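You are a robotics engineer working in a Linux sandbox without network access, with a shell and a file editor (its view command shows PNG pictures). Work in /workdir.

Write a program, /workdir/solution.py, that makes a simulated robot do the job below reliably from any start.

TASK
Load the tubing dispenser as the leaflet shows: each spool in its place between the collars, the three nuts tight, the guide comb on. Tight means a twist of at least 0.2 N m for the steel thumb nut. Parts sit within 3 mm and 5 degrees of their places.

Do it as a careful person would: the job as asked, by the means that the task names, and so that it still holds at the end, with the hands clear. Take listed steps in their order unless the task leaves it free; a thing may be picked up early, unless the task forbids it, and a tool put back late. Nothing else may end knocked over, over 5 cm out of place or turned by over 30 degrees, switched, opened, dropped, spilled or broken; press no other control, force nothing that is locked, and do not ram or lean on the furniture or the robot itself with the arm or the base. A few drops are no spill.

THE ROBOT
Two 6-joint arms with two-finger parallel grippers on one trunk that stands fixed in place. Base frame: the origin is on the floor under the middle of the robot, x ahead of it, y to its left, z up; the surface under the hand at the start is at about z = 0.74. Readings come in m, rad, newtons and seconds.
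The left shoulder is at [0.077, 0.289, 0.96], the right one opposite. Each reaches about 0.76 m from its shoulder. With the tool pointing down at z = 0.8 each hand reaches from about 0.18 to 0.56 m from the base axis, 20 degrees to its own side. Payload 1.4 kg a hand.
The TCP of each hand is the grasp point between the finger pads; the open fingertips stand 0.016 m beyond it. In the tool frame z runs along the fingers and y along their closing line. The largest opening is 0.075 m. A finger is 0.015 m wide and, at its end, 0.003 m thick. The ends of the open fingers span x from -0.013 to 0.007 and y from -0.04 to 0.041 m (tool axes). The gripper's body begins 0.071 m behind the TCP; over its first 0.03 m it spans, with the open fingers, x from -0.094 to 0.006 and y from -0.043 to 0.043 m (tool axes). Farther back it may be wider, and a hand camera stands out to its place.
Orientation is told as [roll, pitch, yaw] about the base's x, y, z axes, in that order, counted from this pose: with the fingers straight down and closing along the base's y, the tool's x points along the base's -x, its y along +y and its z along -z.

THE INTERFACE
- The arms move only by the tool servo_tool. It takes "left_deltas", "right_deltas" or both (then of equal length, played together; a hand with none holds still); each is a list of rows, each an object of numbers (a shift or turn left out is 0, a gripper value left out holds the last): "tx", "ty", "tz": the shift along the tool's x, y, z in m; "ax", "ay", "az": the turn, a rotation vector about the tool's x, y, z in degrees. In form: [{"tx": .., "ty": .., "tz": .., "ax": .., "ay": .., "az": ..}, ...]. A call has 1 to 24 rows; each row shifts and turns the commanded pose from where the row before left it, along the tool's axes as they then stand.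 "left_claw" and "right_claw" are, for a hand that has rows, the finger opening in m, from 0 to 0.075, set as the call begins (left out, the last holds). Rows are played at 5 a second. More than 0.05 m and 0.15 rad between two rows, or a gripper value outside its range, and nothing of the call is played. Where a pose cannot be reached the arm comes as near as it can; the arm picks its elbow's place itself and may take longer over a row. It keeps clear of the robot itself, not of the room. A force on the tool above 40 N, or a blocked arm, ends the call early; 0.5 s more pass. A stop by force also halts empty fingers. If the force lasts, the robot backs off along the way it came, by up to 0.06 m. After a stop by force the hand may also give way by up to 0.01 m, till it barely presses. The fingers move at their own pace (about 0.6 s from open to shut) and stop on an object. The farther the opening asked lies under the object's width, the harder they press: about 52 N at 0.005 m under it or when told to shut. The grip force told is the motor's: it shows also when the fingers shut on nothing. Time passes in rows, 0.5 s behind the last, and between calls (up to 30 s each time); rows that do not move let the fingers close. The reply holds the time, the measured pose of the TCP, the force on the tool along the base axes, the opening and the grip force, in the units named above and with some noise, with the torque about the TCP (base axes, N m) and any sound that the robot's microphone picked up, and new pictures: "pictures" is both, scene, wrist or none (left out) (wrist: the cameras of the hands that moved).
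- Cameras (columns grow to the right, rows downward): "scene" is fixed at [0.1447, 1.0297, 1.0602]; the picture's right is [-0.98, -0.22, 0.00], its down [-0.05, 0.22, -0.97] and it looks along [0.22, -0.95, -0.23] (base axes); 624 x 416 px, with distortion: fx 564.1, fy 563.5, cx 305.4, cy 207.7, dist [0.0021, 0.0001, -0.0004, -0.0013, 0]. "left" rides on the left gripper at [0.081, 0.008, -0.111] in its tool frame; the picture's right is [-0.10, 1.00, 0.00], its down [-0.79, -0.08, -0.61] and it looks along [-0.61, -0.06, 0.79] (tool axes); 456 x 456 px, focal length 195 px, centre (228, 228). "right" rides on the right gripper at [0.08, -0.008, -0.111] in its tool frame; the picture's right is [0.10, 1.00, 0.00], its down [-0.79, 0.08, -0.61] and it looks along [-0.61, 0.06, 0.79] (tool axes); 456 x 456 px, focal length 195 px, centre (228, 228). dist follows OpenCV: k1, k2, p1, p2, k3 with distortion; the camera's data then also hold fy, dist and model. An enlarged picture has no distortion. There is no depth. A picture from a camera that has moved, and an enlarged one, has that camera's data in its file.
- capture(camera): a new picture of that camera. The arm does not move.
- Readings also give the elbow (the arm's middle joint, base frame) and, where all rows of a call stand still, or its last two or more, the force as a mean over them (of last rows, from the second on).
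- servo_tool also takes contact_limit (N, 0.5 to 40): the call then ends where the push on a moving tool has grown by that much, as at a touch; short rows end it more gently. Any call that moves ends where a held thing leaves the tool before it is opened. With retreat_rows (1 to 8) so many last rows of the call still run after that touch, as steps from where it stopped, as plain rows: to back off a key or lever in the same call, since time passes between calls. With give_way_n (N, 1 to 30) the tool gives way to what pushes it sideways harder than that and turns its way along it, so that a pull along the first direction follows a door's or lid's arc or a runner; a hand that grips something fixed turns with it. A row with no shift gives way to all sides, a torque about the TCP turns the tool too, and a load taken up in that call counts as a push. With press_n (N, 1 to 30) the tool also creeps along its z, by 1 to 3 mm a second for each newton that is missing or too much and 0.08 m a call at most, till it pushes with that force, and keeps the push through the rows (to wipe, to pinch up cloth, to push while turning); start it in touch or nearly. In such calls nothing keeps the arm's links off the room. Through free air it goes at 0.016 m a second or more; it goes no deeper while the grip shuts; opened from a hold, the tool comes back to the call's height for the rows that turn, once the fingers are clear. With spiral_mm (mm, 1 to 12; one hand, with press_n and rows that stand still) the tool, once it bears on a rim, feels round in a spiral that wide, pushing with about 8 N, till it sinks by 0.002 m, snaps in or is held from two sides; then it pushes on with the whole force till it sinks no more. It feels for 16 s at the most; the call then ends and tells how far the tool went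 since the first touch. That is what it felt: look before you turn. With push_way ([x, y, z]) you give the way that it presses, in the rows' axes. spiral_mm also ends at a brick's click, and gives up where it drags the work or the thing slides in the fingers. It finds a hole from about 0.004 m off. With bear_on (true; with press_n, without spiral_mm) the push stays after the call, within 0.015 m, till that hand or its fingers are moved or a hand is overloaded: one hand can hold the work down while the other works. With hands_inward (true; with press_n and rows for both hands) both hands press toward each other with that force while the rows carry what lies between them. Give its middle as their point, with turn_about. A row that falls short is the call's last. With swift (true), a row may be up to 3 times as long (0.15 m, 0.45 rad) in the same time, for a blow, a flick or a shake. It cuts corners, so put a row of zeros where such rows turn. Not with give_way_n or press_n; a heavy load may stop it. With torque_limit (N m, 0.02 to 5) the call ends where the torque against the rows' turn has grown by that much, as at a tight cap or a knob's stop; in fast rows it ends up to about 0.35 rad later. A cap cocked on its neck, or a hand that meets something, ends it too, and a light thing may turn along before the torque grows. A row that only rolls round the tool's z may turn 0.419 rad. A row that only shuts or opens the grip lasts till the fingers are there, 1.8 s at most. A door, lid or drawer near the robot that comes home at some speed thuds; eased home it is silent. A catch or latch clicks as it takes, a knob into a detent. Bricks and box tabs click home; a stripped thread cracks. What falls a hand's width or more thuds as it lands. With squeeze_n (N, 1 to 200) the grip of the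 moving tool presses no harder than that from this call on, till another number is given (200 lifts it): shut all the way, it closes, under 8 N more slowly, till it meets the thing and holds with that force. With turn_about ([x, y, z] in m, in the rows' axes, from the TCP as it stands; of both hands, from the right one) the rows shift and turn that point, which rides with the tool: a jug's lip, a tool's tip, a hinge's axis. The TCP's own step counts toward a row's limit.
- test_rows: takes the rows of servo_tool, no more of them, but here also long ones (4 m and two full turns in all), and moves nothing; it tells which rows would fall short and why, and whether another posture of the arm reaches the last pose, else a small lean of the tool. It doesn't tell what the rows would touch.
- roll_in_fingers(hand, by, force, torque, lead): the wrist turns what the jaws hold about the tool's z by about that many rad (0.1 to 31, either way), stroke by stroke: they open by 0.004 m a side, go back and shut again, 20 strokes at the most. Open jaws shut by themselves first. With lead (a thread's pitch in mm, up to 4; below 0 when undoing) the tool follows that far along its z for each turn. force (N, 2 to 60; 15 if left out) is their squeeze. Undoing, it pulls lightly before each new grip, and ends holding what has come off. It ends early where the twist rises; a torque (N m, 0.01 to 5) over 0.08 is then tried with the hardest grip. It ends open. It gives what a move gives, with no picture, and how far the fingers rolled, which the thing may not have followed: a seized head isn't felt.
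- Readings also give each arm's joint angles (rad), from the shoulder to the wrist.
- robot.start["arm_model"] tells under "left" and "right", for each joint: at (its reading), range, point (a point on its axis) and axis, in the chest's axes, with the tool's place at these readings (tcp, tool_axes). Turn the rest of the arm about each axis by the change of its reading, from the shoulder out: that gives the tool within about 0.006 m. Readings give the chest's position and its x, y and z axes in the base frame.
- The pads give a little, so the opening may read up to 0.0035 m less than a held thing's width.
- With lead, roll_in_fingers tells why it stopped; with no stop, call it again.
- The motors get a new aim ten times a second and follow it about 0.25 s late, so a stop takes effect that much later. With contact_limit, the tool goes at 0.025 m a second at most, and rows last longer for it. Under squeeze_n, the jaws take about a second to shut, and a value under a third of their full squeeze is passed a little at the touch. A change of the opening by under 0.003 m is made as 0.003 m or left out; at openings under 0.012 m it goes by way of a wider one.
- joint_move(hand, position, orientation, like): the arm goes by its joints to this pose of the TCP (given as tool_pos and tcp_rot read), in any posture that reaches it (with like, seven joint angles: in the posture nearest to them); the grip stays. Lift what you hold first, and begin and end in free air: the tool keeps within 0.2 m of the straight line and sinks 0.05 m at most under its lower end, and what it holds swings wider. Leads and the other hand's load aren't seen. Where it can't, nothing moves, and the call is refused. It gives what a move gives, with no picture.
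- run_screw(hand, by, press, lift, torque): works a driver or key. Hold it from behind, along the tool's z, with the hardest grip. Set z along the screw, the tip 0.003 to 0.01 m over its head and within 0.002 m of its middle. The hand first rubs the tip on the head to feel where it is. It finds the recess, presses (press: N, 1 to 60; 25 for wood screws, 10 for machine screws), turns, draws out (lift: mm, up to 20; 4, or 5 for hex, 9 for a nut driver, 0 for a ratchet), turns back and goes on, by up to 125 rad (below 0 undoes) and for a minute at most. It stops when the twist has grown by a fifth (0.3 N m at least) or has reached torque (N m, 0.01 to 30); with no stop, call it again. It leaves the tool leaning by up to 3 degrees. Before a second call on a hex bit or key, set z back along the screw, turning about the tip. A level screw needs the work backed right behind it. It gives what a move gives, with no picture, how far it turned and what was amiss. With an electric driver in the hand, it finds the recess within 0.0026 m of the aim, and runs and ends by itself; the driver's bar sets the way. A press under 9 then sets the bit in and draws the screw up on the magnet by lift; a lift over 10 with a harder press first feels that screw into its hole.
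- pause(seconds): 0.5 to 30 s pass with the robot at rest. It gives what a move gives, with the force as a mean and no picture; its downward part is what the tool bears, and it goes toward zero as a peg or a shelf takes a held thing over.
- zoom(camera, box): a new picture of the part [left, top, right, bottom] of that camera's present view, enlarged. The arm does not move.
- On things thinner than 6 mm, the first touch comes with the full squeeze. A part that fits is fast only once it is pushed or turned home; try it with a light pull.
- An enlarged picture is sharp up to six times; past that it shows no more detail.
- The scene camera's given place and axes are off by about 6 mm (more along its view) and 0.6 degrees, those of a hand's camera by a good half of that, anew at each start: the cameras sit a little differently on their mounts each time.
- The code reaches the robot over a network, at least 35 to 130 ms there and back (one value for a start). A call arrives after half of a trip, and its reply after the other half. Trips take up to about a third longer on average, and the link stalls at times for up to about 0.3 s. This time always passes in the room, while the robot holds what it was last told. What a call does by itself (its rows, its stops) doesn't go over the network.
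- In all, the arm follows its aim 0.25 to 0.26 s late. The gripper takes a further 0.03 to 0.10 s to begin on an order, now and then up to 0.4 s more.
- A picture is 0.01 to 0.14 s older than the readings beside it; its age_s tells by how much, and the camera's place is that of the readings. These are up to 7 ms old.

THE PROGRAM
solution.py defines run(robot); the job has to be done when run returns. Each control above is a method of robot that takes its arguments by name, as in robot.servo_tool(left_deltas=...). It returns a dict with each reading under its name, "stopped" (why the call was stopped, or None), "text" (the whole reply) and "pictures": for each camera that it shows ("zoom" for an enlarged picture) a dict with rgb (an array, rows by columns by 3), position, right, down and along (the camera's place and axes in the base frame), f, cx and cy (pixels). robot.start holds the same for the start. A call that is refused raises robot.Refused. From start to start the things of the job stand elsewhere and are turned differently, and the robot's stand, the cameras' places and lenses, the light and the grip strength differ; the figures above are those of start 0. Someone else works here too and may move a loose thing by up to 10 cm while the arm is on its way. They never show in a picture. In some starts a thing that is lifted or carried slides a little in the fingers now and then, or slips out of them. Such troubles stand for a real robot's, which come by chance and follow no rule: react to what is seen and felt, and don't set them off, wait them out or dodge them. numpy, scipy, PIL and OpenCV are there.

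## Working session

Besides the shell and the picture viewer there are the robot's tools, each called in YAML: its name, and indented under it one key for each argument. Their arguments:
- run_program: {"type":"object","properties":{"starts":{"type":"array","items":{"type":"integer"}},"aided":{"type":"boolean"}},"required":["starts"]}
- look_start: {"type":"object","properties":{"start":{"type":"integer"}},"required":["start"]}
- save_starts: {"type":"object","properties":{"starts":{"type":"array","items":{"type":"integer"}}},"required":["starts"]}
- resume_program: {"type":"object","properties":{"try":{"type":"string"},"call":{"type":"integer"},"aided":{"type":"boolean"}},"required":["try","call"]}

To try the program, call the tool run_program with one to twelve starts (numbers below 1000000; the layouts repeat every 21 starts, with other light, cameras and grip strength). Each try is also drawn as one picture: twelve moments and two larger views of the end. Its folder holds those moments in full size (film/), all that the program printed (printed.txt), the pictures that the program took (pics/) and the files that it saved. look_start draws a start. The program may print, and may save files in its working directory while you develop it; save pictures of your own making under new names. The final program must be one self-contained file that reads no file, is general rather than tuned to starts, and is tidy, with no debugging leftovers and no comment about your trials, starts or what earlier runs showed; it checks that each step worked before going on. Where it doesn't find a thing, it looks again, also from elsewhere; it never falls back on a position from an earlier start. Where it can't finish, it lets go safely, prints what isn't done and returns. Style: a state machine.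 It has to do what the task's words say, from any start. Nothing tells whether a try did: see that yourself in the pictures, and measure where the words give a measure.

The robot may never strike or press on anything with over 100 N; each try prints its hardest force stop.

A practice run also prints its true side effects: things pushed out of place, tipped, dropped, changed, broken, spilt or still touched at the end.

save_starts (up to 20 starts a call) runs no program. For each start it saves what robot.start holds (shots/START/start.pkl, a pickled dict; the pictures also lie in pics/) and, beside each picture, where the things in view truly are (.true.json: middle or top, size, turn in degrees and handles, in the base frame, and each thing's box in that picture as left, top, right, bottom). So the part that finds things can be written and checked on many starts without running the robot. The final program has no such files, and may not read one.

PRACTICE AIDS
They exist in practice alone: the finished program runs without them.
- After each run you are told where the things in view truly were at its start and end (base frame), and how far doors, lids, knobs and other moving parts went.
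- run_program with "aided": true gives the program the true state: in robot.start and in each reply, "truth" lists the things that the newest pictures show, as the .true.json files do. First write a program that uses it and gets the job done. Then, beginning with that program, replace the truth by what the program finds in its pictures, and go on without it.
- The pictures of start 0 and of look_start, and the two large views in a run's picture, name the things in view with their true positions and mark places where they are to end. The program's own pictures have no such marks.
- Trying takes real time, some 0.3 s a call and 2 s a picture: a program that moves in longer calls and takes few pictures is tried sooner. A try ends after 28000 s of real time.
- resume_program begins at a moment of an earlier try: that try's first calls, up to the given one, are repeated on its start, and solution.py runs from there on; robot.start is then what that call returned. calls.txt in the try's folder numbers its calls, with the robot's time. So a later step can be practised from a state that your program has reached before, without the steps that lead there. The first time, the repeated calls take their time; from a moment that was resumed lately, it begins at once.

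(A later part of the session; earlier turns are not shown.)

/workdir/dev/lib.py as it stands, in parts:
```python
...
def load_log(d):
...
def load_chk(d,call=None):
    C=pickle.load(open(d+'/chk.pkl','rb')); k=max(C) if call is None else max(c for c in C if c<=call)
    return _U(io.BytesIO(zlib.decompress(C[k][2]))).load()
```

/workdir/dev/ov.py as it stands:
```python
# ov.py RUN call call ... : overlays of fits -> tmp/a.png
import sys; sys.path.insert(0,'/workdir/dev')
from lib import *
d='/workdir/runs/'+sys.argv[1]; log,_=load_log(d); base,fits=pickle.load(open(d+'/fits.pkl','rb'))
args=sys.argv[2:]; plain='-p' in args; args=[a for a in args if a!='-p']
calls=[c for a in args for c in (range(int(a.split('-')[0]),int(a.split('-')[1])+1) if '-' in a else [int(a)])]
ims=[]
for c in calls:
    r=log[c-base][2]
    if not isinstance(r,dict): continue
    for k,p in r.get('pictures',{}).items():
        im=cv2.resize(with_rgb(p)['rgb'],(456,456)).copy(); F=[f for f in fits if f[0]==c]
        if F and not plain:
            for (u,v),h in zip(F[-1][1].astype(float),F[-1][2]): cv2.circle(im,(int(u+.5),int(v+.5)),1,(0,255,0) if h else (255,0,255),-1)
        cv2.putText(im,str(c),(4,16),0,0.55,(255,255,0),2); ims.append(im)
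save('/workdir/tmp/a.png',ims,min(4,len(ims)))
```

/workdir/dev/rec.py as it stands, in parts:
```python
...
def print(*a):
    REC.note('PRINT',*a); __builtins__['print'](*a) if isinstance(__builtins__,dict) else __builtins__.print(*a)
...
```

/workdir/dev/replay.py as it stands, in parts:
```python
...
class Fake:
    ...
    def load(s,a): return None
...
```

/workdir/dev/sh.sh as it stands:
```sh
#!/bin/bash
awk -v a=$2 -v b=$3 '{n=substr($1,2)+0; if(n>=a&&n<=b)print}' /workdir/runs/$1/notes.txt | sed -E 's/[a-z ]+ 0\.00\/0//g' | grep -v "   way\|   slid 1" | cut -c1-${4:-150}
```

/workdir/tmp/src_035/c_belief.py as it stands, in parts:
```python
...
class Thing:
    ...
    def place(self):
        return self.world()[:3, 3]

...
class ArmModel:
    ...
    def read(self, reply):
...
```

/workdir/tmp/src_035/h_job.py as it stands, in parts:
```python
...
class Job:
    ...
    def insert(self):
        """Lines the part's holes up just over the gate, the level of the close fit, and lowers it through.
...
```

```bash
cd /workdir; cat src/g_plan.py
```

```text
# ---------------------------------------------------------------- choosing arm and grasp

HOVER, LEAST_SPARE, LEAST_ROOM = 0.03, 4 * MM, 1.8 * MM
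FAIR_MERIT, RELAY_COST = 0.35, 0.5
SWEEP_STEP, WIDEST_SWEEP = 10 * DEG, 120 * DEG
FINGER_CORNER = np.array([5.9, 0, 15.9]) * MM


class Grasp:
    """A hand's pose in the frame of a part, the part's width between the pads, and a rating."""

    def __init__(self, hand, width, merit=0.0):
        self.hand, self.width, self.merit = hand, width, merit
        self.opening = min(width + 0.02, 0.075) if width else 0.0


def pinch(width, floor, tilt, yaw=0.0, along=0.0):
    """The grasp whose lowest corner is floor mm over the part's underside; the angles are in degrees."""
    axes, sin = hand_axes(yaw * DEG, tilt * DEG), np.sin(tilt * DEG)
    point = np.array([0, along, floor + 4 * np.cos(tilt * DEG) + max(5 * sin, -9 * sin)]) * MM
    return Grasp(frame(point - axes @ GRIP_POINT, axes), width * MM, -0.006 * abs(tilt - 25) - 0.004 * abs(along))


GRASPS = {"bar": [pinch(26, 3.5, tilt, 90, along) for tilt in range(0, 60, 8) for along in (0, -30, 30, -58, -85)],
          "comb": [pinch(32, 16, tilt) for tilt in range(-30, 60, 5)],
          "nut": [pinch(25, 5, tilt) for tilt in range(0, 62, 5)]}
GRASPS |= {kind: [pinch(SHAPES[kind].width / MM, floor, tilt) for tilt in range(-15, 62, 5)]
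           for kind, floor in (("brass collar", 4), ("spacer", 6), ("white collar", 4), ("spool", 8))}


def spun(pose, angle):
    return pose @ standing(0, 0, 0, angle)


def towed(pose, hole, shift):
    """The pose of the bar after the hole at this distance from its middle has been drawn by a small shift."""
    front, back = transform(pose, [(0, hole, 0), (0, -0.8 * hole, 0)])
    return shifted(turned(pose, UP * np.cross(front - back, shift)[2] / (1.8 * hole) ** 2, front), shift)


class Station:
    """A way for an arm to hold a part at a place: how the part is turned there, how far short of the place
    the hand must stop, and how far it can turn a nut in one stroke."""

    def __init__(self, merit, arm, grasp, place, pose, short=0.0, sweep=0.0):
        self.merit, self.arm, self.grasp, self.short, self.sweep = merit, arm, grasp, short, sweep
        self.place, self.pose, self.turn = place, pose, inverse(place) @ pose


class Plan:
    """An arm takes a part from one station to another. Its aim is to seat the part, to set it aside or to tow it."""

    def __init__(self, part, source, goal, aim="seat"):
        self.part, self.source, self.goal, self.aim = part, source, goal, aim
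        self.arm, self.grasp, self.released = source.arm, source.grasp, False
        self.merit = min(source.merit, goal.merit) + 0.2 * max(source.merit, goal.merit)


def best(options):
    return max(filter(None, options), key=lambda option: option.merit, default=None)


def ranked(options):
    return sorted(options, key=lambda option: -option.merit)


class Planner:
    def __init__(self, bench):
        self.bench, self.failed = bench, []

    def entry(self, pose):
        """How far above this pose a part meets the tips of the rods or pins; 0 away from them."""
        x, y, z = transform(inverse(self.bench.base.world()), pose[:3, 3]) / MM
        if abs(x) < 10 and min(abs(y - rod) for rod in RODS) < 10:
            return (ROD_TOP - z) * MM
        return (PIN_TOP - z) * MM if abs(x - PIN_X) < 5 and abs(y) < 5 else 0.0

    def rise(self, pose):
        """How far a part must be lifted from this pose to be free."""
        return max(self.entry(pose) + 0.014, 0.02) if self.entry(pose) else HOVER

    def shortfall(self, arm, part, pose, grasp):
        """How far above this pose the hand must stop to stay clear; None if the part can't be let go there."""
        hand, lowest = pose @ grasp.hand, None
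        for height in np.linspace(self.rise(pose), 0, int(self.rise(pose) / 0.01) + 2):
            if self.bench.clearance(arm, lifted(hand, height), grasp.opening, ignored=[part]) < LEAST_ROOM:
                break
            lowest = height
        return lowest if lowest is not None and lowest <= max(self.entry(pose) - 0.04, 0) else None

    def ease(self, arm, pose, grasp):
        """A rating of the arm's posture over and at this pose of a part, or None if that is out of reach."""
        hands = pose @ grasp.hand, lifted(pose @ grasp.hand, self.rise(pose))
        (q, low), (_, high) = map(arm.solve, hands)
        if min(low, high) < LEAST_SPARE or (arm.side * pose[1, 3] < -0.1 and self.bench.elbow_room(arm, hands[1]) < 0.025):
            return None
        failures = sum(plan.arm is arm and gap(plan.grasp.hand, grasp.hand)[1] < 12 * DEG for plan in self.failed)
        return (min(low, high, 0.03) / 0.03 - 0.2 * abs(q[5]) - 0.2 * abs(q[4] - np.pi / 2)
                + grasp.merit - 0.25 * failures - 0.15 * (not arm.sees(hands[0], pose[None, :3, 3])))

    def station(self, arm, part, pose, grasp):
        """The best way to hold a part that stands like this with this grasp, or None."""
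        if part.kind == "nut" and self.entry(pose):
            return self.sweep(arm, part, pose, grasp)
        facing = arm.bearing(pose[:3, 3]) - yaw_of(pose)
        alike = [spun(pose, turn) for turn in (facing + np.arange(-50, 51, 10) * DEG if part.shape.round else (0, np.pi))]
        if part.kind == "bar" and self.entry(pose):
            alike = [each @ frame(axes=rot((0, roll * DEG, 0))) for each in alike for roll in range(-12, 13, 3)]
        rated = [(merit - 8 * lean_of(each), each) for each in alike
                 for merit in [self.ease(arm, each, grasp)] if merit is not None]
        for merit, each in sorted(rated, key=lambda pair: -pair[0]):
            short = self.shortfall(arm, part, each, grasp)
            if short is not None:
                short = self.entry(pose) - 0.01 if lean_of(each) > 7 * DEG else short
                squeeze = max(0.012 - self.bench.platform.distance(transform(each @ grasp.hand, BODY_SKIN)), 0)
                return Station(merit - 4 * short - 30 * squeeze, arm, grasp, pose, each, short)
        return None

    def sweep(self, arm, part, place, grasp):
        """The station from which the hand can turn a nut farthest clockwise in one stroke, or None."""
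        pose = spun(place, arm.bearing(place[:3, 3]) - yaw_of(place))

        def works(angle):
            return (self.ease(arm, spun(pose, angle), grasp) is not None
                    and self.bench.clearance(arm, spun(pose, angle) @ grasp.hand, grasp.opening, ignored=[part]) > LEAST_ROOM)

        ends = [0.0, 0.0]
        for end, step in enumerate((SWEEP_STEP, -SWEEP_STEP)):
            while abs(ends[end]) < WIDEST_SWEEP / 2 - DEG and works(ends[end] + step):
                ends[end] += step
        sweep = ends[0] - ends[1]
        if sweep < 25 * DEG or not works(0):
            return None
        merit = sweep / WIDEST_SWEEP + 0.3 * min(self.ease(arm, spun(pose, angle), grasp) for angle in (0, *ends))
        return Station(merit, arm, grasp, place, spun(pose, ends[0]), sweep=sweep)

    def stations(self, part, pose, like=None):
        """All ways to hold a part at this pose, or those with the arm and grasp of one of the stations like."""
        holds = ([(arm, grasp) for arm in self.bench.arms for grasp in GRASPS[part.kind]] if like is None
                 else [(station.arm, station.grasp) for station in like])
        return [station for arm, grasp in holds for station in [self.station(arm, part, pose, grasp)] if station]

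    def has_way(self, plan):
        """Whether the part can be carried from the one station to the other."""
        start, goal = (lifted(station.pose @ plan.grasp.hand, self.rise(station.pose)) for station in (plan.source, plan.goal))
        return self.bench.way(plan.arm, start, goal, plan.grasp.width, plan.part, plan.grasp.hand) is not None

    def direct(self, parts, goals):
        """The best plan that takes one of the parts to one of the stations goals in one grasp, or None."""
        plans = [Plan(part, source, goal) for part in parts for goal in goals
                 for source in self.stations(part, part.world(), [goal])]
        return next(filter(self.has_way, ranked(plans)[:12]), None)

    def spots(self, part):
        """Poses on the bare table at which a part can be set down, those near the robot's middle first."""
        outline = np.vstack([part.shape.skin, circle(part.shape.width / 2 + 0.016, 0)[:, :3]])
        places = [(x, y) for x in np.arange(0.24, 0.6, 0.02) for y in np.arange(-0.3, 0.41, 0.02)]
        poses = [standing(x, y, TABLE, yaw) for x, y in sorted(places, key=lambda at: np.hypot(at[0] - 0.34, at[1] / 2))
                 for yaw in ([0] if part.shape.round else np.arange(-90, 90, 10) * DEG)]
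        return [pose for pose in poses for points in [transform(pose, outline)] if self.bench.is_bare(points)
                and points[:, 0].min() > PLATFORM_FRONT * MM + 0.012 and self.bench.room(points, [part]) > 0.008]

    def relay(self, part, goals):
        """A plan that sets a part down where another grasp can take it on to one of the stations goals, or None."""
        sources = self.stations(part, part.world())
        onwards, spots = {}, self.spots(part) if sources else []
        for spot in spots[::len(spots) // 150 + 1]:
            onward = best(Plan(part, source, goal) for goal in goals for source in self.stations(part, spot, [goal]))
            plan = onward and best(Plan(part, source, goal, "aside")
                                   for source in sources for goal in self.stations(part, spot, [source]))
            if plan:
                plan.merit = min(plan.merit, onward.merit) + 0.2 * max(plan.merit, onward.merit) - RELAY_COST
                onwards[plan] = onward
            if len(onwards) > 16:
                break
        return next((plan for plan in ranked(onwards) if self.has_way(plan) and self.has_way(onwards[plan])), None)

    def hook(self, bar, hole, shift):
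        """The best station for a shut hand to set its corner in this hole of the bar and draw it by shift, or None."""
        pose, hooks = bar.world(), []
        for arm, turn, tilt in itertools.product(self.bench.arms, range(-45, 46, 15), range(25, 50, 6)):
            axes = hand_axes(arm.bearing(transform(pose, (0, hole, 0))) + turn * DEG - yaw_of(pose), tilt * DEG)
            grasp = Grasp(frame((0, hole, BAR.height + 2 * MM) - axes @ FINGER_CORNER, axes), 0.0)
            merit = self.ease(arm, pose, grasp)
            if merit is not None:
                hooks.append(Station(merit, arm, grasp, pose, pose))
        for hook in ranked(hooks):
            hands = [shifted(pose @ hook.grasp.hand, part * shift + height * UP)
                     for part in np.linspace(0, 1, 5) for height in (-4 * MM, HOVER)]
            if all(hook.arm.solve(hand)[1] > LEAST_SPARE
                   and self.bench.clearance(hook.arm, hand, 0.0, ignored=[bar]) > 4 * MM for hand in hands):
                return hook
        return None

    def tow(self, bar):
        """A plan that draws the bar along the table to where a hand can take it, or None."""
        tows = []
        for hole, heading in itertools.product((RODS[0] * MM, RODS[-1] * MM), np.arange(105, 256, 15) * DEG):
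            pose, step = bar.world(), 0.015 * arm_plane(heading)[0]
            for steps in range(1, 10):
                pose = towed(pose, hole, step)
                skin = transform(pose, BAR.skin)
                if not self.bench.is_bare(skin) or self.bench.room(skin, [bar]) < 8 * MM:
                    break
                onward = best(self.stations(bar, pose))
                tows.append(((onward.merit if onward else -2 - 5 * pose[0, 3]) - 0.03 * steps, hole, steps * step, pose))
        for merit, hole, shift, pose in sorted(tows, key=lambda each: -each[0]):
            hook = self.hook(bar, hole, shift) if length(shift) > 0.02 else None
            if hook:
                return Plan(bar, hook, Station(merit, hook.arm, hook.grasp, pose, pose), "tow")
        return None
```

```bash
cd /workdir; cat > tmp/z1.py <<'E'
import sys; sys.path.insert(0,'/workdir/dev')
from replay import *
run=sys.argv[1]
d='/workdir/runs/'+run
log,_=load_log(d)
C=pickle.load(open(d+'/chk.pkl','rb')); print(sorted(C)[:40])
for call in map(int,sys.argv[2:]):
    job=load_chk(d,call)
    print('call',call)
    for p in job.bench.parts:
        if p.known and p.kind=='spool': print('  ',p.kind,p.colour,p.place()*1000)
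for n,kw,r in log[:30]:
    if isinstance(r,dict):
        for t in r.get('truth',[]):
            if 'spool' in t['name']: print(t['name'],np.array(t['centre'])*1000)
        if r.get('truth'): break
E
python tmp/z1.py 035_start45 17 30 87; head -c 2500 runs/035_start45/notes.txt
```

```text
[32, 41, 50, 59, 68, 78, 87, 88, 89, 90, 91, 92]
[0]    fit fingers 0.92/58 | 
[0]    fit fingers 1.00/58 | 
[0] == survey 0
[0]    way (0, 1) 0.02
[1]    way (0, 1) 0.02
[3]    fit base 0.78/557 | 
[3]    fit white collar 0.83/143 | 
[3]    fit white collar 0.82/144 | 
[3]    fit brass collar 0.93/125 | 
[3]    fit brass collar 0.93/127 | 
[3]    fit brass collar 0.88/129 | 
[3]    fit spacer 0.86/137 | 
[3]    fit spacer 0.85/138 | 
[3]    fit spacer 0.80/138 | 
[3]    fit bar 0.74/228 | 
[3]    fit nut 0.92/61 | 
[3]    fit comb 0.78/293 | 
[3]    fit spool 0.51/304 | 
[3]    way (0, 1) 0.02
[5]    fit base 0.76/620 | 
[5]    fit white collar 0.69/142 | 
[5]    fit nut 0.92/61 | 
[5]    fit nut 0.87/61 | 
[5]    fit spool 0.66/236 | 
[5]    way (0, 1) 0.02
[7]    fit  | brass 0.10/59 brass 0.14/97 brass 0.12/120 space 0.15/138 space 0.12/136 space 0.23/134 white 0.20/143 white 0.38/143 white 0.38/142 nut 0.36/61 nut 0.39/61 nut 0.42/61
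[7]    fit spacer 0.86/138 | 
[7]    fit spacer 0.85/136 | 
[7]    way (0, 1) 0.02
[9]    fit base 0.87/286 | 
[9]    fit brass collar 0.88/131 | 
[9]    way (0, 1) 0.02
[11]    fit base 0.80/630 | 
[11]    fit brass collar 0.75/134 | 
[11]    way (0, 1) 0.02
[13]    fit base 0.81/424 | space 0.22/139
[13]    way (0, 1) 0.02
[15]    fit base 0.85/302 | spool 0.40/45
[15]    fit spool 0.55/293 | 
[15]    fit spool 0.48/299 | 
[15]    way (0, 1) 0.02
[17]    fit base 0.68/496 | spool 0.36/245 spool 0.34/301
[17]    fit spool 0.40/297 | 
[17]    fit spool 0.33/299 | 
[17] == search 0
[17]    way (0, 1) 0.02
[19]    fit  | space 0.24/139 space 0.25/138
[19]    way (0, 1) 0.02
[21]    fit base 0.82/39 | space 0.24/139 space 0.22/138
[21]    way (0, 1) 0.02
[23]    fit base 0.49/155 | space 0.19/82 white 0.34/141 white 0.19/141 white 0.22/139 nut 0.30/61 nut 0.30/61 nut 0.27/61
[23]    fit white collar 0.69/140 | 
[23]    way (0, 1) 0.02
[25]    fit  | white 0.12/145 white 0.27/143 nut 0.37/61 nut 0.37/61 nut 0.28/61
[25]    fit white collar 0.72/145 | 
[25]    way (0, 1) 0.02
[26]    way (0, 1) 0.02
[28]    fit base 0.83/493 | 
[28]    way (0, 1) 0.02
[30]    fit base 0.79/624 | spool 0.37/296 spool 0.34/299 space 0.20/15 spool 0.31/300
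[30]    fit spool 0.52/284 | 
[30]    fit spool 0.47/297 | 
[30]    way (0, 1) 0.02
[32]    fit base 0.81/242 | space 0.20/141 space 0.24/143 white 0.18/146 white 0.21/147
[32]    fit white collar 0.72/145 | 
[32]    fit spacer 0.61/141 | 
[32]    fit spacer 0.55/143 | 
[32] == choose 0
[32]    way (0, 29, 1) 0.02
[32] == approach 0 brass colTraceback (most recent call last):
  File "/workdir/tmp/z1.py", line 8, in <module>
    job=load_chk(d,call)
  File "/workdir/dev/lib.py", line 35, in load_chk
    C=pickle.load(open(d+'/chk.pkl','rb')); k=max(C) if call is None else max(c for c in C if c<=call)
                                                                          ~~~^^^^^^^^^^^^^^^^^^^^^^^^^
ValueError: max() iterable argument is empty
```

```bash
cd /workdir; python tmp/z1.py 035_start45 32 87; python dev/ov.py 035_start45 3 5 7 15 17 23 30 32
```

```text
[32, 41, 50, 59, 68, 78, 87, 88, 89, 90, 91, 92]
call 32
   spool orange [428.39 407.73 740.2 ]
   spool orange [443.39 494.2  739.97]
   spool yellow [513.42 387.96 744.02]
   spool blue [528.86 474.34 743.97]
   spool None [339.59 419.35 744.02]
   spool green [355.2  506.25 744.  ]
call 87
   spool orange [428.65 407.71 740.34]
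   spool orange [443.88 494.11 740.08]
   spool yellow [513.76 387.73 743.93]
   spool blue [529.5  474.23 743.86]
   spool red [340.23 419.52 744.01]
   spool green [355.77 506.23 744.01]
black tubing spool [437. 495. 762.]
red tubing spool [335. 425. 762.]
blue tubing spool [524. 479. 762.]
yellow tubing spool [508. 393. 762.]
green tubing spool [351. 511. 762.]
orange tubing spool [422. 409. 762.]
```

View /workdir/tmp/a.png

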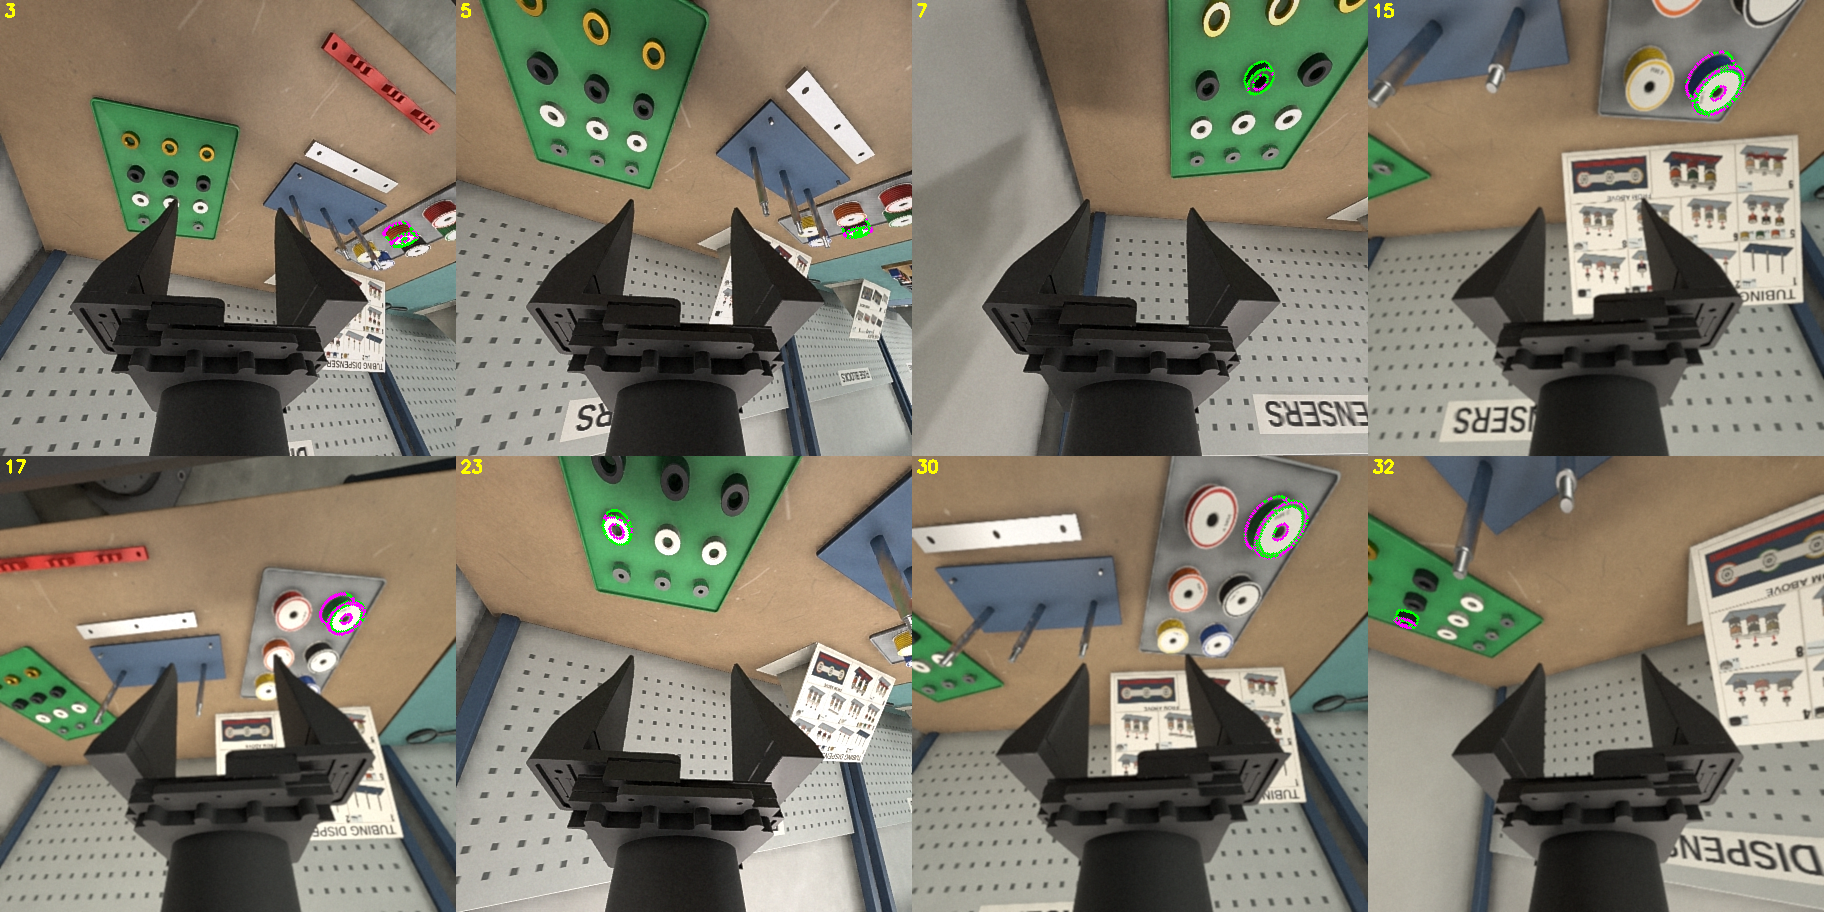

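```bash
cd /workdir; cat src/d_vision.py; cat dev/rec.py dev/x.py
```

```text
# ---------------------------------------------------------------- fitting edges to a picture

def sample(image, pixels):
    pixels = pixels.astype(np.float32).reshape(len(pixels), -1, 2)
    return cv2.remap(image, pixels, None, cv2.INTER_LINEAR, borderMode=cv2.BORDER_REPLICATE)


def gradients(rgb):
    smooth = cv2.GaussianBlur(rgb.astype(np.float32), (0, 0), 0.7)
    return cv2.Scharr(smooth, -1, 1, 0, scale=1 / 32), cv2.Scharr(smooth, -1, 0, 1, scale=1 / 32)


def edge_field(dx, dy):
    """For each pixel, cosine and sine of twice the edge's direction, scaled by how clear the edge is."""
    xx, yy, xy = (dx * dx).sum(2), (dy * dy).sum(2), (dx * dy).sum(2)
    around = cv2.GaussianBlur(xx + yy, (0, 0), 3)
    return np.dstack([xx - yy, 2 * xy]) / (xx + yy + 0.4 * around + 40)[..., None]


def doubled(normals):
    return np.stack([normals[:, 0] ** 2 - normals[:, 1] ** 2, 2 * normals[:, 0] * normals[:, 1]], 1)


class Edges:
    """The edge samples of some things that a view should show."""

    def __init__(self, view, things, others):
        self.view, self.things = view, things
        eye = view.arm.camera()[:3, 3]
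        rows, owners, groups = [], [], []
        for number, thing in enumerate(things):
            for samples in thing.shape.outlines(transform(inverse(thing.world()), eye)):
                rows.append(samples)
                owners += [number] * len(samples)
                groups += [len(rows)] * len(samples)
        self.rows, self.owners = np.vstack(rows), np.array(owners)
        self.project()
        seen = view.shows(self.points, self.pixels, others, things, self.owners)
        groups = np.array(groups)[seen]
        self.rows, self.owners = self.rows[seen], self.owners[seen]
        self.shares = np.minimum(1, 6 / np.bincount(groups)[groups]) if seen.any() else np.zeros(0)
        self.project()

    def project(self):
        poses = np.array([thing.world() for thing in self.things])[self.owners]
        offsets, tangents, outward = (np.einsum("nij,nj->ni", poses[:, :3, :3], self.rows[:, k:k + 3])
                                      for k in (0, 3, 6))
        self.points = offsets + poses[:, :3, 3]
        self.pixels, self.depths, self.slopes = self.view.project(self.points)
        along = np.einsum("nij,nj->ni", self.slopes, tangents)
        normals = along[:, ::-1] * (1, -1) / (np.linalg.norm(along, axis=1, keepdims=True) + 1e-9)
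        inward = np.einsum("ni,nij,nj->n", normals, self.slopes, outward) < 0
        self.normals = np.where(inward[:, None], -normals, normals)

    def jacobian(self, directions):
        """How far each sample moves along its direction in the picture with each error of the belief."""
        push = np.einsum("ni,nij->nj", directions, self.slopes)
        wrenches = np.hstack([push, np.cross(self.points, push)])
        camera = self.view.arm.twists(of_camera=True)
        matrix = np.zeros((len(push), camera.shape[1]))
        for number in np.unique(self.owners):
            own = self.owners == number
            matrix[own] = wrenches[own] @ (self.things[number].twists() - camera)
        return matrix

    def match(self, reach):
        """For each sample, the distance along its normal to the likeliest edge, and its clearness."""
        steps = np.arange(-reach - 1, reach + 1.01, 0.5)
        pixels = self.pixels[:, None] + steps[:, None] * self.normals[:, None]
        dx, dy = sample(self.view.dx, pixels), sample(self.view.dy, pixels)
        nx, ny = self.normals.T[..., None, None]
        across, along, tints = dx * nx + dy * ny, dy * nx - dx * ny, self.rows[:, None, 9:]
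        strength = np.where(tints.any(2), -(across * tints).sum(2) - 0.5 * np.abs((along * tints).sum(2)),
                            np.linalg.norm(across, axis=2) - 0.5 * np.linalg.norm(along, axis=2))
        before, middle, after = strength[:, :-2], strength[:, 1:-1], strength[:, 2:]
        merit = np.sqrt(middle.clip(0)) * np.exp(-0.5 * (steps[1:-1] / reach) ** 2) * (middle >= before) * (middle > after)
        best = np.arange(len(merit)), merit.argmax(1)
        bend = np.minimum(before[best] - 2 * middle[best] + after[best], -1e-6)
        distances = steps[1:-1][best[1]] + 0.25 * np.clip((before[best] - after[best]) / bend, -1, 1)
        return distances, np.clip((middle[best] - 2) / 10, 0, 1) * (merit[best] > 0)


class View:
    """A picture from a hand's camera, taken with the arm where it now is."""

    def __init__(self, arm, picture):
        self.arm, self.belief = arm, arm.belief
        self.rgb, self.f = np.ascontiguousarray(picture["rgb"]), picture["f"]
        self.centre = np.array([picture["cx"], picture["cy"]]) - 0.5
        self.dx, self.dy = gradients(self.rgb)
        self.field = edge_field(self.dx, self.dy)

    def project(self, points):
        """Pixels and depths of points, and how the pixels change with the points."""
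        camera = self.arm.camera()
        local = transform(inverse(camera), points)
        depths = np.maximum(local[:, 2], 1e-3)
        flat = local[:, :2] / depths[:, None]
        slopes = (camera[:3, :2].T - flat[..., None] * camera[:3, 2]) * (self.f / depths)[:, None, None]
        return self.centre + self.f * flat, depths, slopes

    def frames(self, points):
        """Whether a fair part of these points lies in the picture, and they don't look too small."""
        pixels, depths, _ = self.project(points)
        inside = ((pixels > 0) & (pixels < self.rgb.shape[1::-1])).all(1)
        return inside.mean() > 0.08 and depths.mean() < 2.1 * MM * self.f

    def shows(self, points, pixels, others, things=(), owners=None):
        """Which points lie in the picture, hidden neither by the hand nor by a thing."""
        seen = ((pixels > 3) & (pixels < np.array(self.rgb.shape[1::-1]) - 4)).all(1)
        eye = self.arm.camera()[:3, 3]
        screens = [(thing, thing.shape.solids) for thing in dict.fromkeys([*others, *things])]
        if self.arm.fingers not in things:
            screens.append((self.arm.fingers, finger_solids(self.arm.opening)))
        for thing, solids in screens:
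            into = inverse(thing.world())
            local, viewpoint = transform(into, points[seen]), transform(into, eye)
            own = owners[seen] == things.index(thing) if thing in things else np.zeros(len(local), bool)
            grow = np.where(own, -0.3 * MM, 0.7 * MM)
            hidden = np.zeros(len(local), bool)
            for solid in solids:
                hidden |= solid.hides(local, viewpoint, grow)
            seen[seen] = ~hidden
        return seen

    def search(self, things, others):
        """The correction, within the belief's doubt, that best lays the things' edges on the picture's."""
        edges = Edges(self, things, others)
        root = np.linalg.cholesky(self.belief.cov)
        count = len(edges.rows)
        if count < 8:
            return np.zeros(len(root))
        moves = np.stack([edges.jacobian(np.tile(axis, (count, 1))) @ root for axis in np.eye(2)], 1)
        _, sizes, ways = np.linalg.svd(moves.reshape(2 * count, -1) / np.sqrt(count), full_matrices=False)
        ways, sizes = ways[sizes > 0.4][:6], sizes[sizes > 0.4][:6]
        if not len(ways) or sizes[0] < 1.2:
            return np.zeros(len(root))
        some = np.linspace(0, count - 1, min(count, 250)).astype(int)
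        moves, pixels, wanted = (moves[some] @ ways.T).reshape(-1, len(ways)), edges.pixels[some], doubled(edges.normals[some])
        random = np.random.default_rng(0)
        guesses, blur = random.normal(0, 1.4, (6000, len(ways))), np.clip(sizes[0] / 4, 1.5, 5)
        for _ in range(5):
            field = cv2.GaussianBlur(self.field, (0, 0), blur)
            found = sample(field, pixels + (guesses @ moves.T).reshape(len(guesses), -1, 2))
            merit = np.einsum("gni,ni->g", found, wanted) / len(some) * max(blur, 1.5) - 0.004 * (guesses ** 2).sum(1)
            best = guesses[np.argsort(-merit)[:40]]
            guesses = np.vstack([best, best.repeat(50, 0) + random.normal(0, 1, (2000, len(ways))) * np.minimum(0.6 * blur / sizes, 0.6)])
            blur = max(0.6 * blur, 0.8)
        return root @ ways.T @ best[0]

    def align(self, things, others, total):
        """Gauss-Newton steps from the correction total on; gives the new total, information and scores."""
        prior = np.linalg.inv(self.belief.cov)
        information, edges = prior, None
        for reach in (4, 3, 2.5, 2, 1.5):
            if edges is None or reach == 2.5:
                edges = Edges(self, things, others)
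            if len(edges.rows) < 4:
                return total, prior, {thing: (0.0, 0) for thing in things}
            misses, clearness = edges.match(reach)
            jacobian, step = edges.jacobian(edges.normals), np.zeros(len(prior))
            noise = np.hypot(0.5, 0.2 * MM * self.f / edges.depths)
            for _ in range(3):
                left = misses - jacobian @ step
                weights = edges.shares * clearness / noise ** 2 / (1 + (left / np.maximum(noise, reach / 3)) ** 2)
                information = prior + jacobian.T @ (jacobian * weights[:, None])
                step = np.linalg.solve(information, jacobian.T @ (weights * misses) - prior @ total)
            self.belief.correct(step)
            total = total + step
            edges.project()
        hits = np.sqrt(clearness) * (np.abs(misses - jacobian @ step) < 1.3 * noise)
        self.last = edges, hits
        return total, information, {thing: (hits[own].mean() if own.any() else 0.0, own.sum())
                                    for number, thing in enumerate(things) for own in [edges.owners == number]}

    def fit(self, things, others, sought=()):
        """Corrects the belief by the things that the picture bears out; gives (score, samples) of each.
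        A sought thing in the hand tells nothing of the arm's pose, so the rest is then sought as well."""
        scores = {}
        while things:
            total = np.zeros(len(self.belief.cov))
            groups = [[thing for thing in things if thing in sought]]
            if any(thing.holder is self.arm for thing in sought):
                groups.append([thing for thing in things if thing not in sought])
            for group in filter(None, groups):
                step = self.search(group, others)
                self.belief.correct(step)
                total += step
            total, information, found = self.align(things, others, total)
            scores.update(found)
            if not any(count and score < FAIR_SCORE for score, count in found.values()):
                cov = np.linalg.inv(information)
                self.belief.cov = (cov + cov.T) / 2
                break
            self.belief.correct(-total)
            things = [thing for thing in things if found[thing][0] >= FAIR_SCORE]
        return scores


FAIR_SCORE = 0.3



# ---- dev recorder
import pickle as _pk, traceback as _tb, time as _time, os as _os, sys as _sys, base64 as _b64, zlib as _zl, io as _io
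np.set_printoptions(precision=1,suppress=True,linewidth=220)
class Rec:
    def __init__(s,robot):
        s._r=robot; s.start=robot.start; s.Refused=robot.Refused; s.log=[('start',{},s._strip(robot.start))]; s.notes=[]; s.truth=robot.start.get('truth'); s.lines=[]; s.base=0; s.fits=[]; s.chk={}
    def n(s): return s.base+len(s.log)-1
    def note(s,*a):
        s.lines.append('[%d] '%s.n()+' '.join(('%.2f'%x if isinstance(x,float) else str(x)) for x in a))
    def load(s,arm): p=arm.load(); return p and p.kind
    def _strip(s,r):
        r=dict(r); r.pop('arm_model',None)
        if 'pictures' in r: r['pictures']={k:{a:b for a,b in p.items() if a!='rgb'} for k,p in r['pictures'].items()}
        return r
    def __getattr__(s,n):
        if n.startswith('__'): raise AttributeError(n)
        f=getattr(s._r,n)
        def g(**kw):
            try: r=f(**kw)
            except s.Refused as e:
                s.log.append((n,kw,str(e))); s.note('REFUSED',str(e)); raise
            s.log.append((n,kw,s._strip(r)))
            if r.get('truth'): s.truth=r['truth']
            if r.get('stopped'): s.note('STOPPED',r['stopped'])
            for l in r.get('text','').split('\n'):
                if 'sound' in l or 'heard' in l: s.note('SOUND',l)
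            return r
        return g
_fit=View.fit
def _fit2(self,things,others,sought=()):
    r=_fit(self,things,others,sought)
    if hasattr(self,'last'):
        e,h=self.last; REC.fits.append((REC.n(),e.pixels.astype(np.float16),(h>0.4)))
    if sought: REC.note('   fit',' '.join('%s %.2f/%d'%(t.kind,*r[t]) for t in r if t in sought),'|',' '.join('%s %.2f/%d'%(t.kind[:5],*r[t]) for t in r if t not in sought and r[t][1] and r[t][0]<0.42))
    return r
View.fit=_fit2
class _P(_pk.Pickler):
    def persistent_id(s,o):
        if o is REC: return 'robot'
        if isinstance(o,Shape):
            for k,v in SHAPES.items(): 
                if v is o: return 'shape:'+k
        if o is PLATFORM: return 'class:PLATFORM'
        if isinstance(o,type) and globals().get(o.__name__) is o: return 'class:'+o.__name__
class _U(_pk.Unpickler):
    def persistent_load(s,p):
        return REC if p=='robot' else SHAPES[p[6:]] if p.startswith('shape:') else globals()[p[6:]]
def _dump(job):
    st=job.state; job.state=st.__name__; keep=[a.reply for a in job.bench.arms]
    for a in job.bench.arms: a.reply=REC._strip(a.reply)
    f=_io.BytesIO(); _P(f).dump(job); job.state=st
    for a,k in zip(job.bench.arms,keep): a.reply=k
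    return _zl.compress(f.getvalue())
def print(*a):
    REC.note('PRINT',*a); __builtins__['print'](*a) if isinstance(__builtins__,dict) else __builtins__.print(*a)
RESUME=None; STOP=lambda job: False; HOOK=None
def run(robot):
    global REC
    REC=Rec(robot); t0=_time.time(); job=None
    try:
        if RESUME:
            REC.base=RESUME[0]; job=_U(_io.BytesIO(_zl.decompress(_b64.b64decode(RESUME[1])))).load(); job.state=getattr(job,job.state)
        else: job=Job(REC)
        REC.job=job
        if HOOK: HOOK(job)
        while job.state is not None and not STOP(job):
            nm=REC.state=job.state.__name__; p=job.plan
            REC.note('==',nm,len(job.placed),*((p.part.kind,p.arm.name,'tilt %.0f'%(180-lean_of(p.grasp.hand)/DEG),'merit %.2f'%p.merit,p.aim,(p.goal.pose[:2,3]*100) if p.aim!='seat' else '','lean %.0f'%(lean_of(p.goal.pose)/DEG),p.grasp.hand[1,3]*1000) if nm=='approach' else ()))
            if nm in ('choose','tighten','carry','start_nut','recover','gauge_nut','approach'): REC.chk[REC.n()]=(nm,len(job.placed),_dump(job))
            job.state=job.step() if hasattr(job,'step') else job.state()
        if job.state is not None: REC.chk[REC.n()]=(job.state.__name__,len(job.placed),_dump(job))
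    except Exception: print(_tb.format_exc()[-700:])
    _pk.dump((REC.log,REC.notes),open('log.pkl','wb')); _pk.dump((REC.base,REC.fits),open('fits.pkl','wb')); _pk.dump(REC.chk,open('chk.pkl','wb')); open('notes.txt','w').write('\n'.join(REC.lines)+'\n')
    print('placed',len(job.placed) if job else 0,'tight',len(job.tight),'calls',REC.n(),'real %.0f s'%(_time.time()-t0))
MOST_TROUBLES=5
```

```bash
cd /workdir; cat runs/035_start58/printed.txt | tail -20; grep -n "PRINT" runs/035_start58/notes.txt | cut -c1-120
```

```text
Step 13: the right hand does not get to its goal.
Step 13: the right hand does not get to its goal.
Step 19: the nut is not in its place.
Step 19: the nut is not where it was.
Step 19: no nut is to be found.
Step 19: the nut is not where it was.
Step 19: no nut is to be found.
Step 19: the nut is not where it was.
Not done. Not in place: nut, comb. Nuts not tight: 3.
placed 18 tight 0 calls 675 real 1653 s
452:[301] PRINT Step 13: the right hand does not get to its goal.
475:[320] PRINT Step 13: the right hand does not get to its goal.
779:[547] PRINT Step 19: the nut is not in its place.
792:[553] PRINT Step 19: the nut is not where it was.
836:[595] PRINT Step 19: no nut is to be found.
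850:[602] PRINT Step 19: the nut is not where it was.
895:[645] PRINT Step 19: no nut is to be found.
932:[672] PRINT Step 19: the nut is not where it was.
935:[675] PRINT Not done. Not in place: nut, comb. Nuts not tight: 3.
```

```bash
cd /workdir; dev/sh.sh 035_start58 500 560 170; python dev/ov.py 035_start58 525-553
```

```text
[501]    fit nut 0.88/63 | 
[501]    confirm nut [87.6]
[502]    land [-0.5 -0.1] high [0.2]
[502] == pick 17
[505]    fit nut 0.82/49 | 
[505]    confirm nut [81.9]
[505] == carry 17
[507]    fit base 0.67/121 spool 0.43/118 spool 0.83/69 spool 0.57/99 spool 0.36/22 spool 0.45/65 white collar 1.00/12 white collar 0.60/25 white collar 0.84/21 bar 0.52/
[507]    confirm base [67.2]
[507] == insert 17
[508]    fit nut 0.99/49 | spool 0.33/24
[508]    confirm nut [99.3]
[509]    land [3.1 0.2] high [-2.1]
[511]    land [ 0.1 -0.4] high [1.3]
[511] == start_nut 17
[512]    sunk -0.86 [-0.   0.2] [0.6, 0.0, 5.5]
[514]    pulled -1.31 0.62 [-3.4, -3.4, -3.6]
[515] == release 17
[517] == check 17
[518]    fit nut 0.66/63 | base 0.00/3
[518]    confirm nut [66.1]
[518] == choose 18
[518] == approach 18 nut right tilt 45 merit 1.06 seat  lean 0 0.00
[521]    fit nut 0.78/61 | 
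[521]    confirm nut [78.1]
[523]    fit nut 0.82/63 | 
[523]    confirm nut [82.3]
[524]    land [ 0.3 -0.2] high [-1.]
[524] == pick 18
[527]    fit nut 0.93/49 | 
[527]    confirm nut [93.5]
[527] == carry 18
[529]    fit base 0.85/115 spool 0.52/92 spool 0.90/31 spool 0.67/82 spool 0.43/225 spool 0.86/172 spool 0.65/34 white collar 0.59/35 white collar 0.88/17 white collar 0.
[529]    confirm base [84.8]
[529] == insert 18
[530]    fit nut 0.99/49 | 
[530]    confirm nut [99.2]
[531]    land [ 0.1 -0.6] high [0.8]
[531] == start_nut 18
[532]    sunk 0.17 [-0.1 -1.1] [2.5, 0.8, 1.1]
[534]    pulled 0.20 3.94 [-1.1, -1.4, -1.6]
[535] == release 18
[536] SOUND heard: thud
[537] == check 18
[538]    fit nut 0.01/63 | white 0.10/33
[538]    fit base 0.74/4 spool 0.75/100 white collar 0.58/18 bar 0.97/59 nut 0.02/63 | 
[538]    fit nut 0.02/63 | 
[538]    confirm nut [ 0.5 -1.3]
[540]    fit base 0.81/98 spool 0.33/162 spool 0.69/190 spool 0.67/153 spool 0.35/206 spool 0.83/146 spool 0.74/146 white collar 0.71/14 white collar 0.88/17 white collar
[540]    confirm base [81.2]
[541]    fit nut 0.05/61 | spool 0.14/14 spool 0.34/121
[541]    fit base 1.00/4 spool 0.36/14 spool 0.83/46 spool 0.49/124 white collar 0.22/12 bar 0.94/68 nut 0.05/61 | 
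[541]    fit nut 0.04/61 | 
[541]    confirm nut [5.3 1. ]
[543]    fit base 0.95/22 spool 0.51/190 spool 0.66/90 spool 0.78/125 spool 0.72/199 spool 0.50/67 spool 0.69/100 white collar 0.47/12 white collar 0.78/17 white collar 0
[543]    confirm base [95.]
[544]    fit nut 0.04/61 | white 0.01/11
[544] spool 0.82/97 white collar 0.18/12 bar 0.97/57 nut 0.04/61 | 
[544]    fit nut 0.04/61 | white 0.10/11
[544]    confirm nut [4.1 0.9]
[546]    fit base 0.91/85 spool 0.39/137 spool 0.83/125 spool 0.69/126 spool 0.33/218 spool 0.85/59 spool 0.73/108 white collar 0.85/18 white collar 0.82/17 white collar 
[546]    confirm base [91.1]
[547]    fit nut 0.07/61 | spool 0.29/82
[547]    fit base 0.50/2 spool 0.71/48 spool 0.71/31 spool 0.36/82 white collar 0.87/15 white collar 1.00/17 bar 0.93/99 nut 0.80/29 nut 0.08/61 | 
[547]    fit nut 0.08/61 | spool 0.37/82
[547]    confirm nut [6.8 5.2]
[547] PRINT Step 19: the nut is not in its place.
[547] == recover 18
[548] == search 18
[550]    fit base 0.73/216 | white 0.34/19 white 0.24/23 nut 0.42/65
[550]    fit nut 0.67/61 | 
[550] == choose 18
[550] == approach 18 nut right tilt 40 merit 0.80 seat  lean 0 0.00
[553]    fit nut 0.28/61 | base 0.25/51
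[553]    fit nut 0.43/61 | base 0.09/52 brass 0.09/15
[553]    confirm nut [28.1 40.1]
[553] PRINT Step 19: the nut is not where it was.
[553] == recover 18
[555] == search 18
[557]    fit base 0.46/175 | brass 0.00/9
[559]    fit base 0.68/130 | brass 0.30/9
```

View /workdir/tmp/a.png

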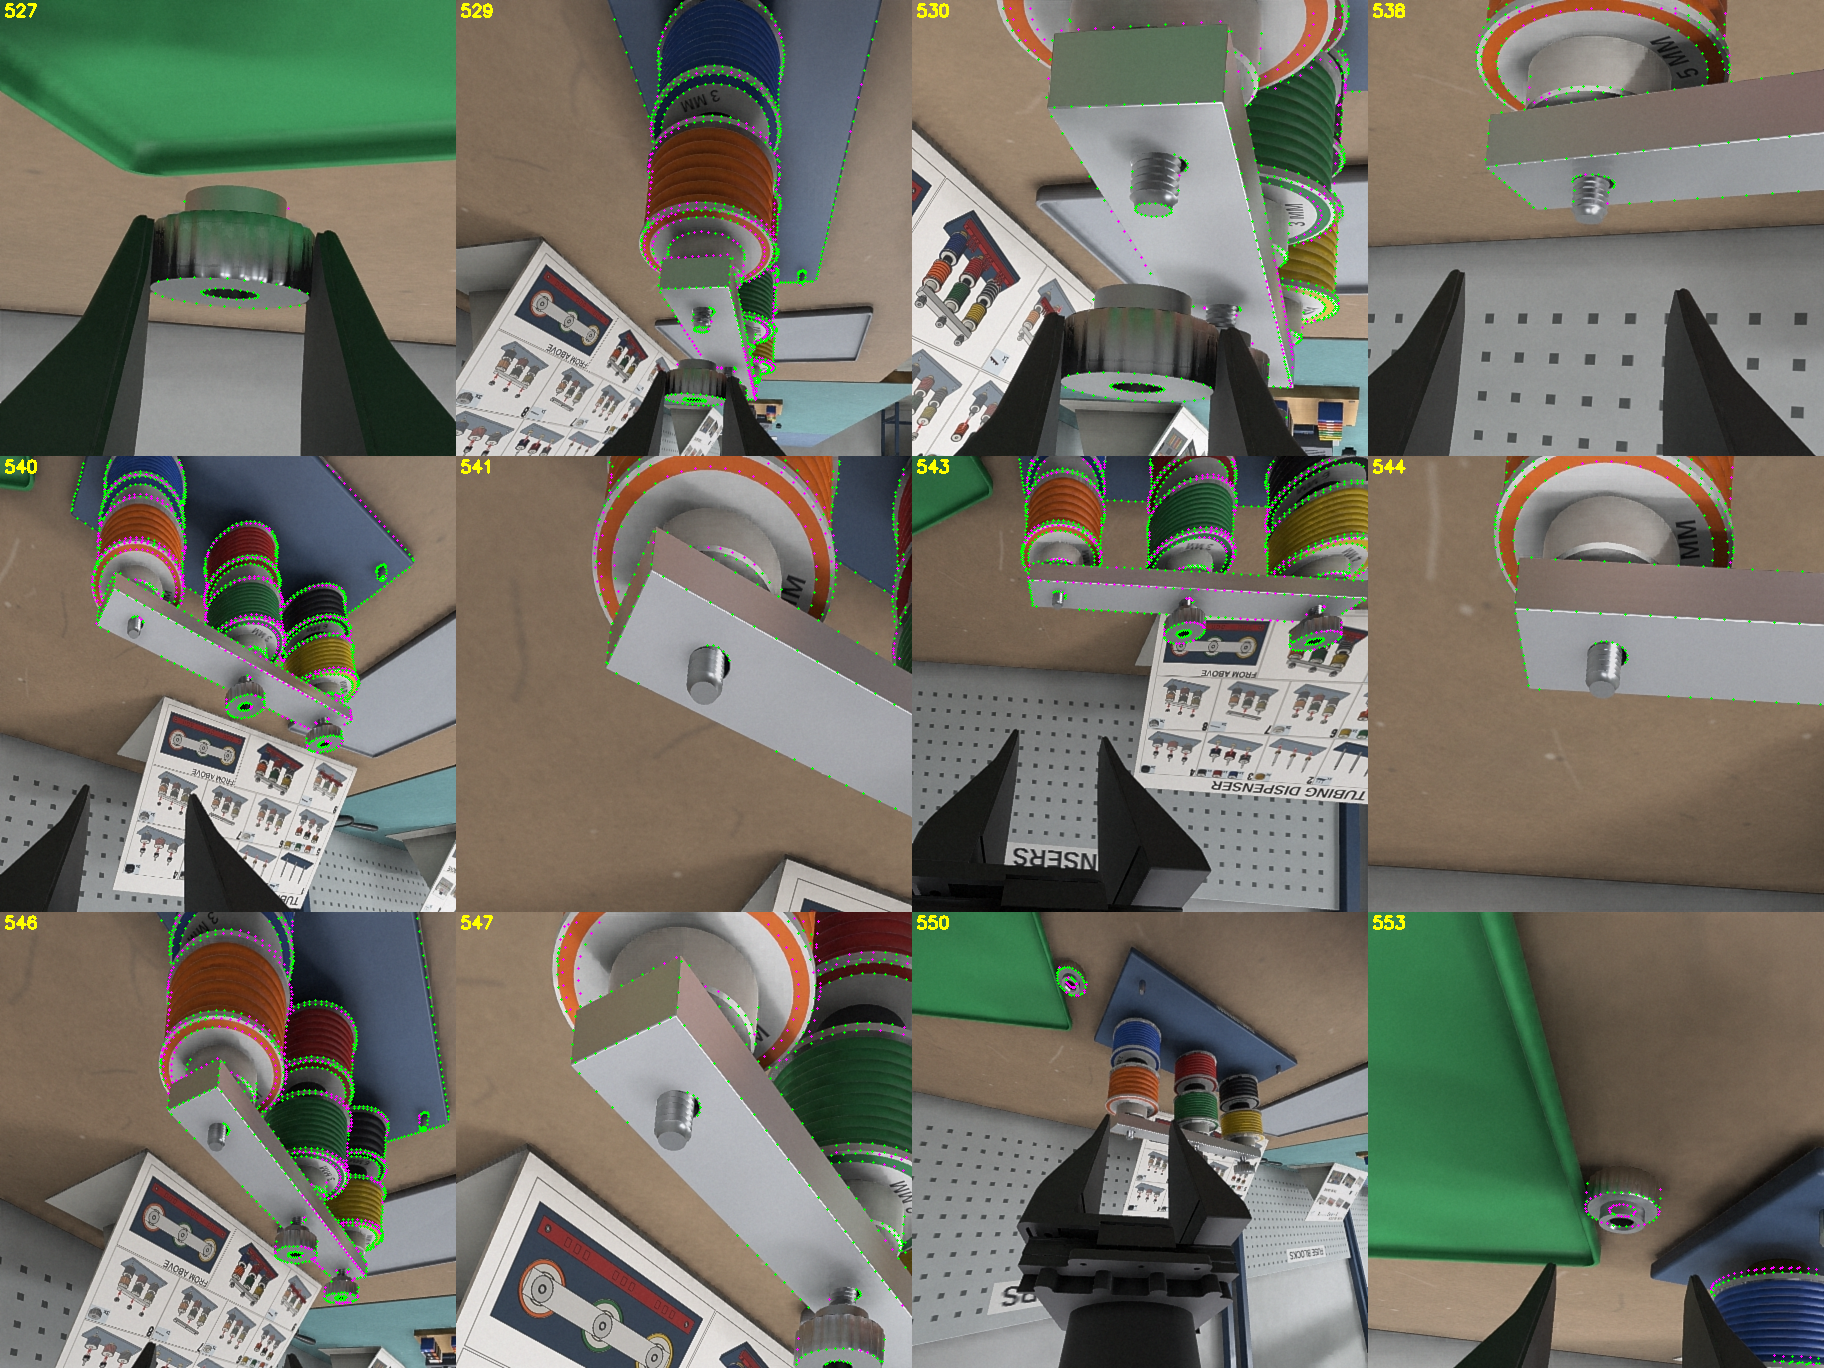

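```bash
cd /workdir; python - <<'E'
import glob,re
rows=[]
for f in sorted(glob.glob('runs/0[23]*/notes.txt')):
    L=open(f).read().split('\n')
    for i,l in enumerate(L):
        if 'pulled' in l:
            m=l.split(); a,b=float(m[2]),float(m[3])
            s=L[i-1].split()
            nxt=' '.join(x for x in L[i+1:i+9] if 'confirm nut' in x or 'SOUND' in x)[:60]
            rows.append((b,a,s[2] if 'sunk' in L[i-1] else '',' '.join(m[4:]),f.split('/')[1],m[0],nxt))
rows.sort()
print(len(rows))
import numpy as np
b=np.array([r[0] for r in rows]); print(np.histogram(b,np.arange(-1,12,0.5)))
for r in rows:
    if r[0]>2.0: print(r)
E
```

```text
Traceback (most recent call last):
  File "<stdin>", line 7, in <module>
ValueError: could not convert string to float: 'h'
```

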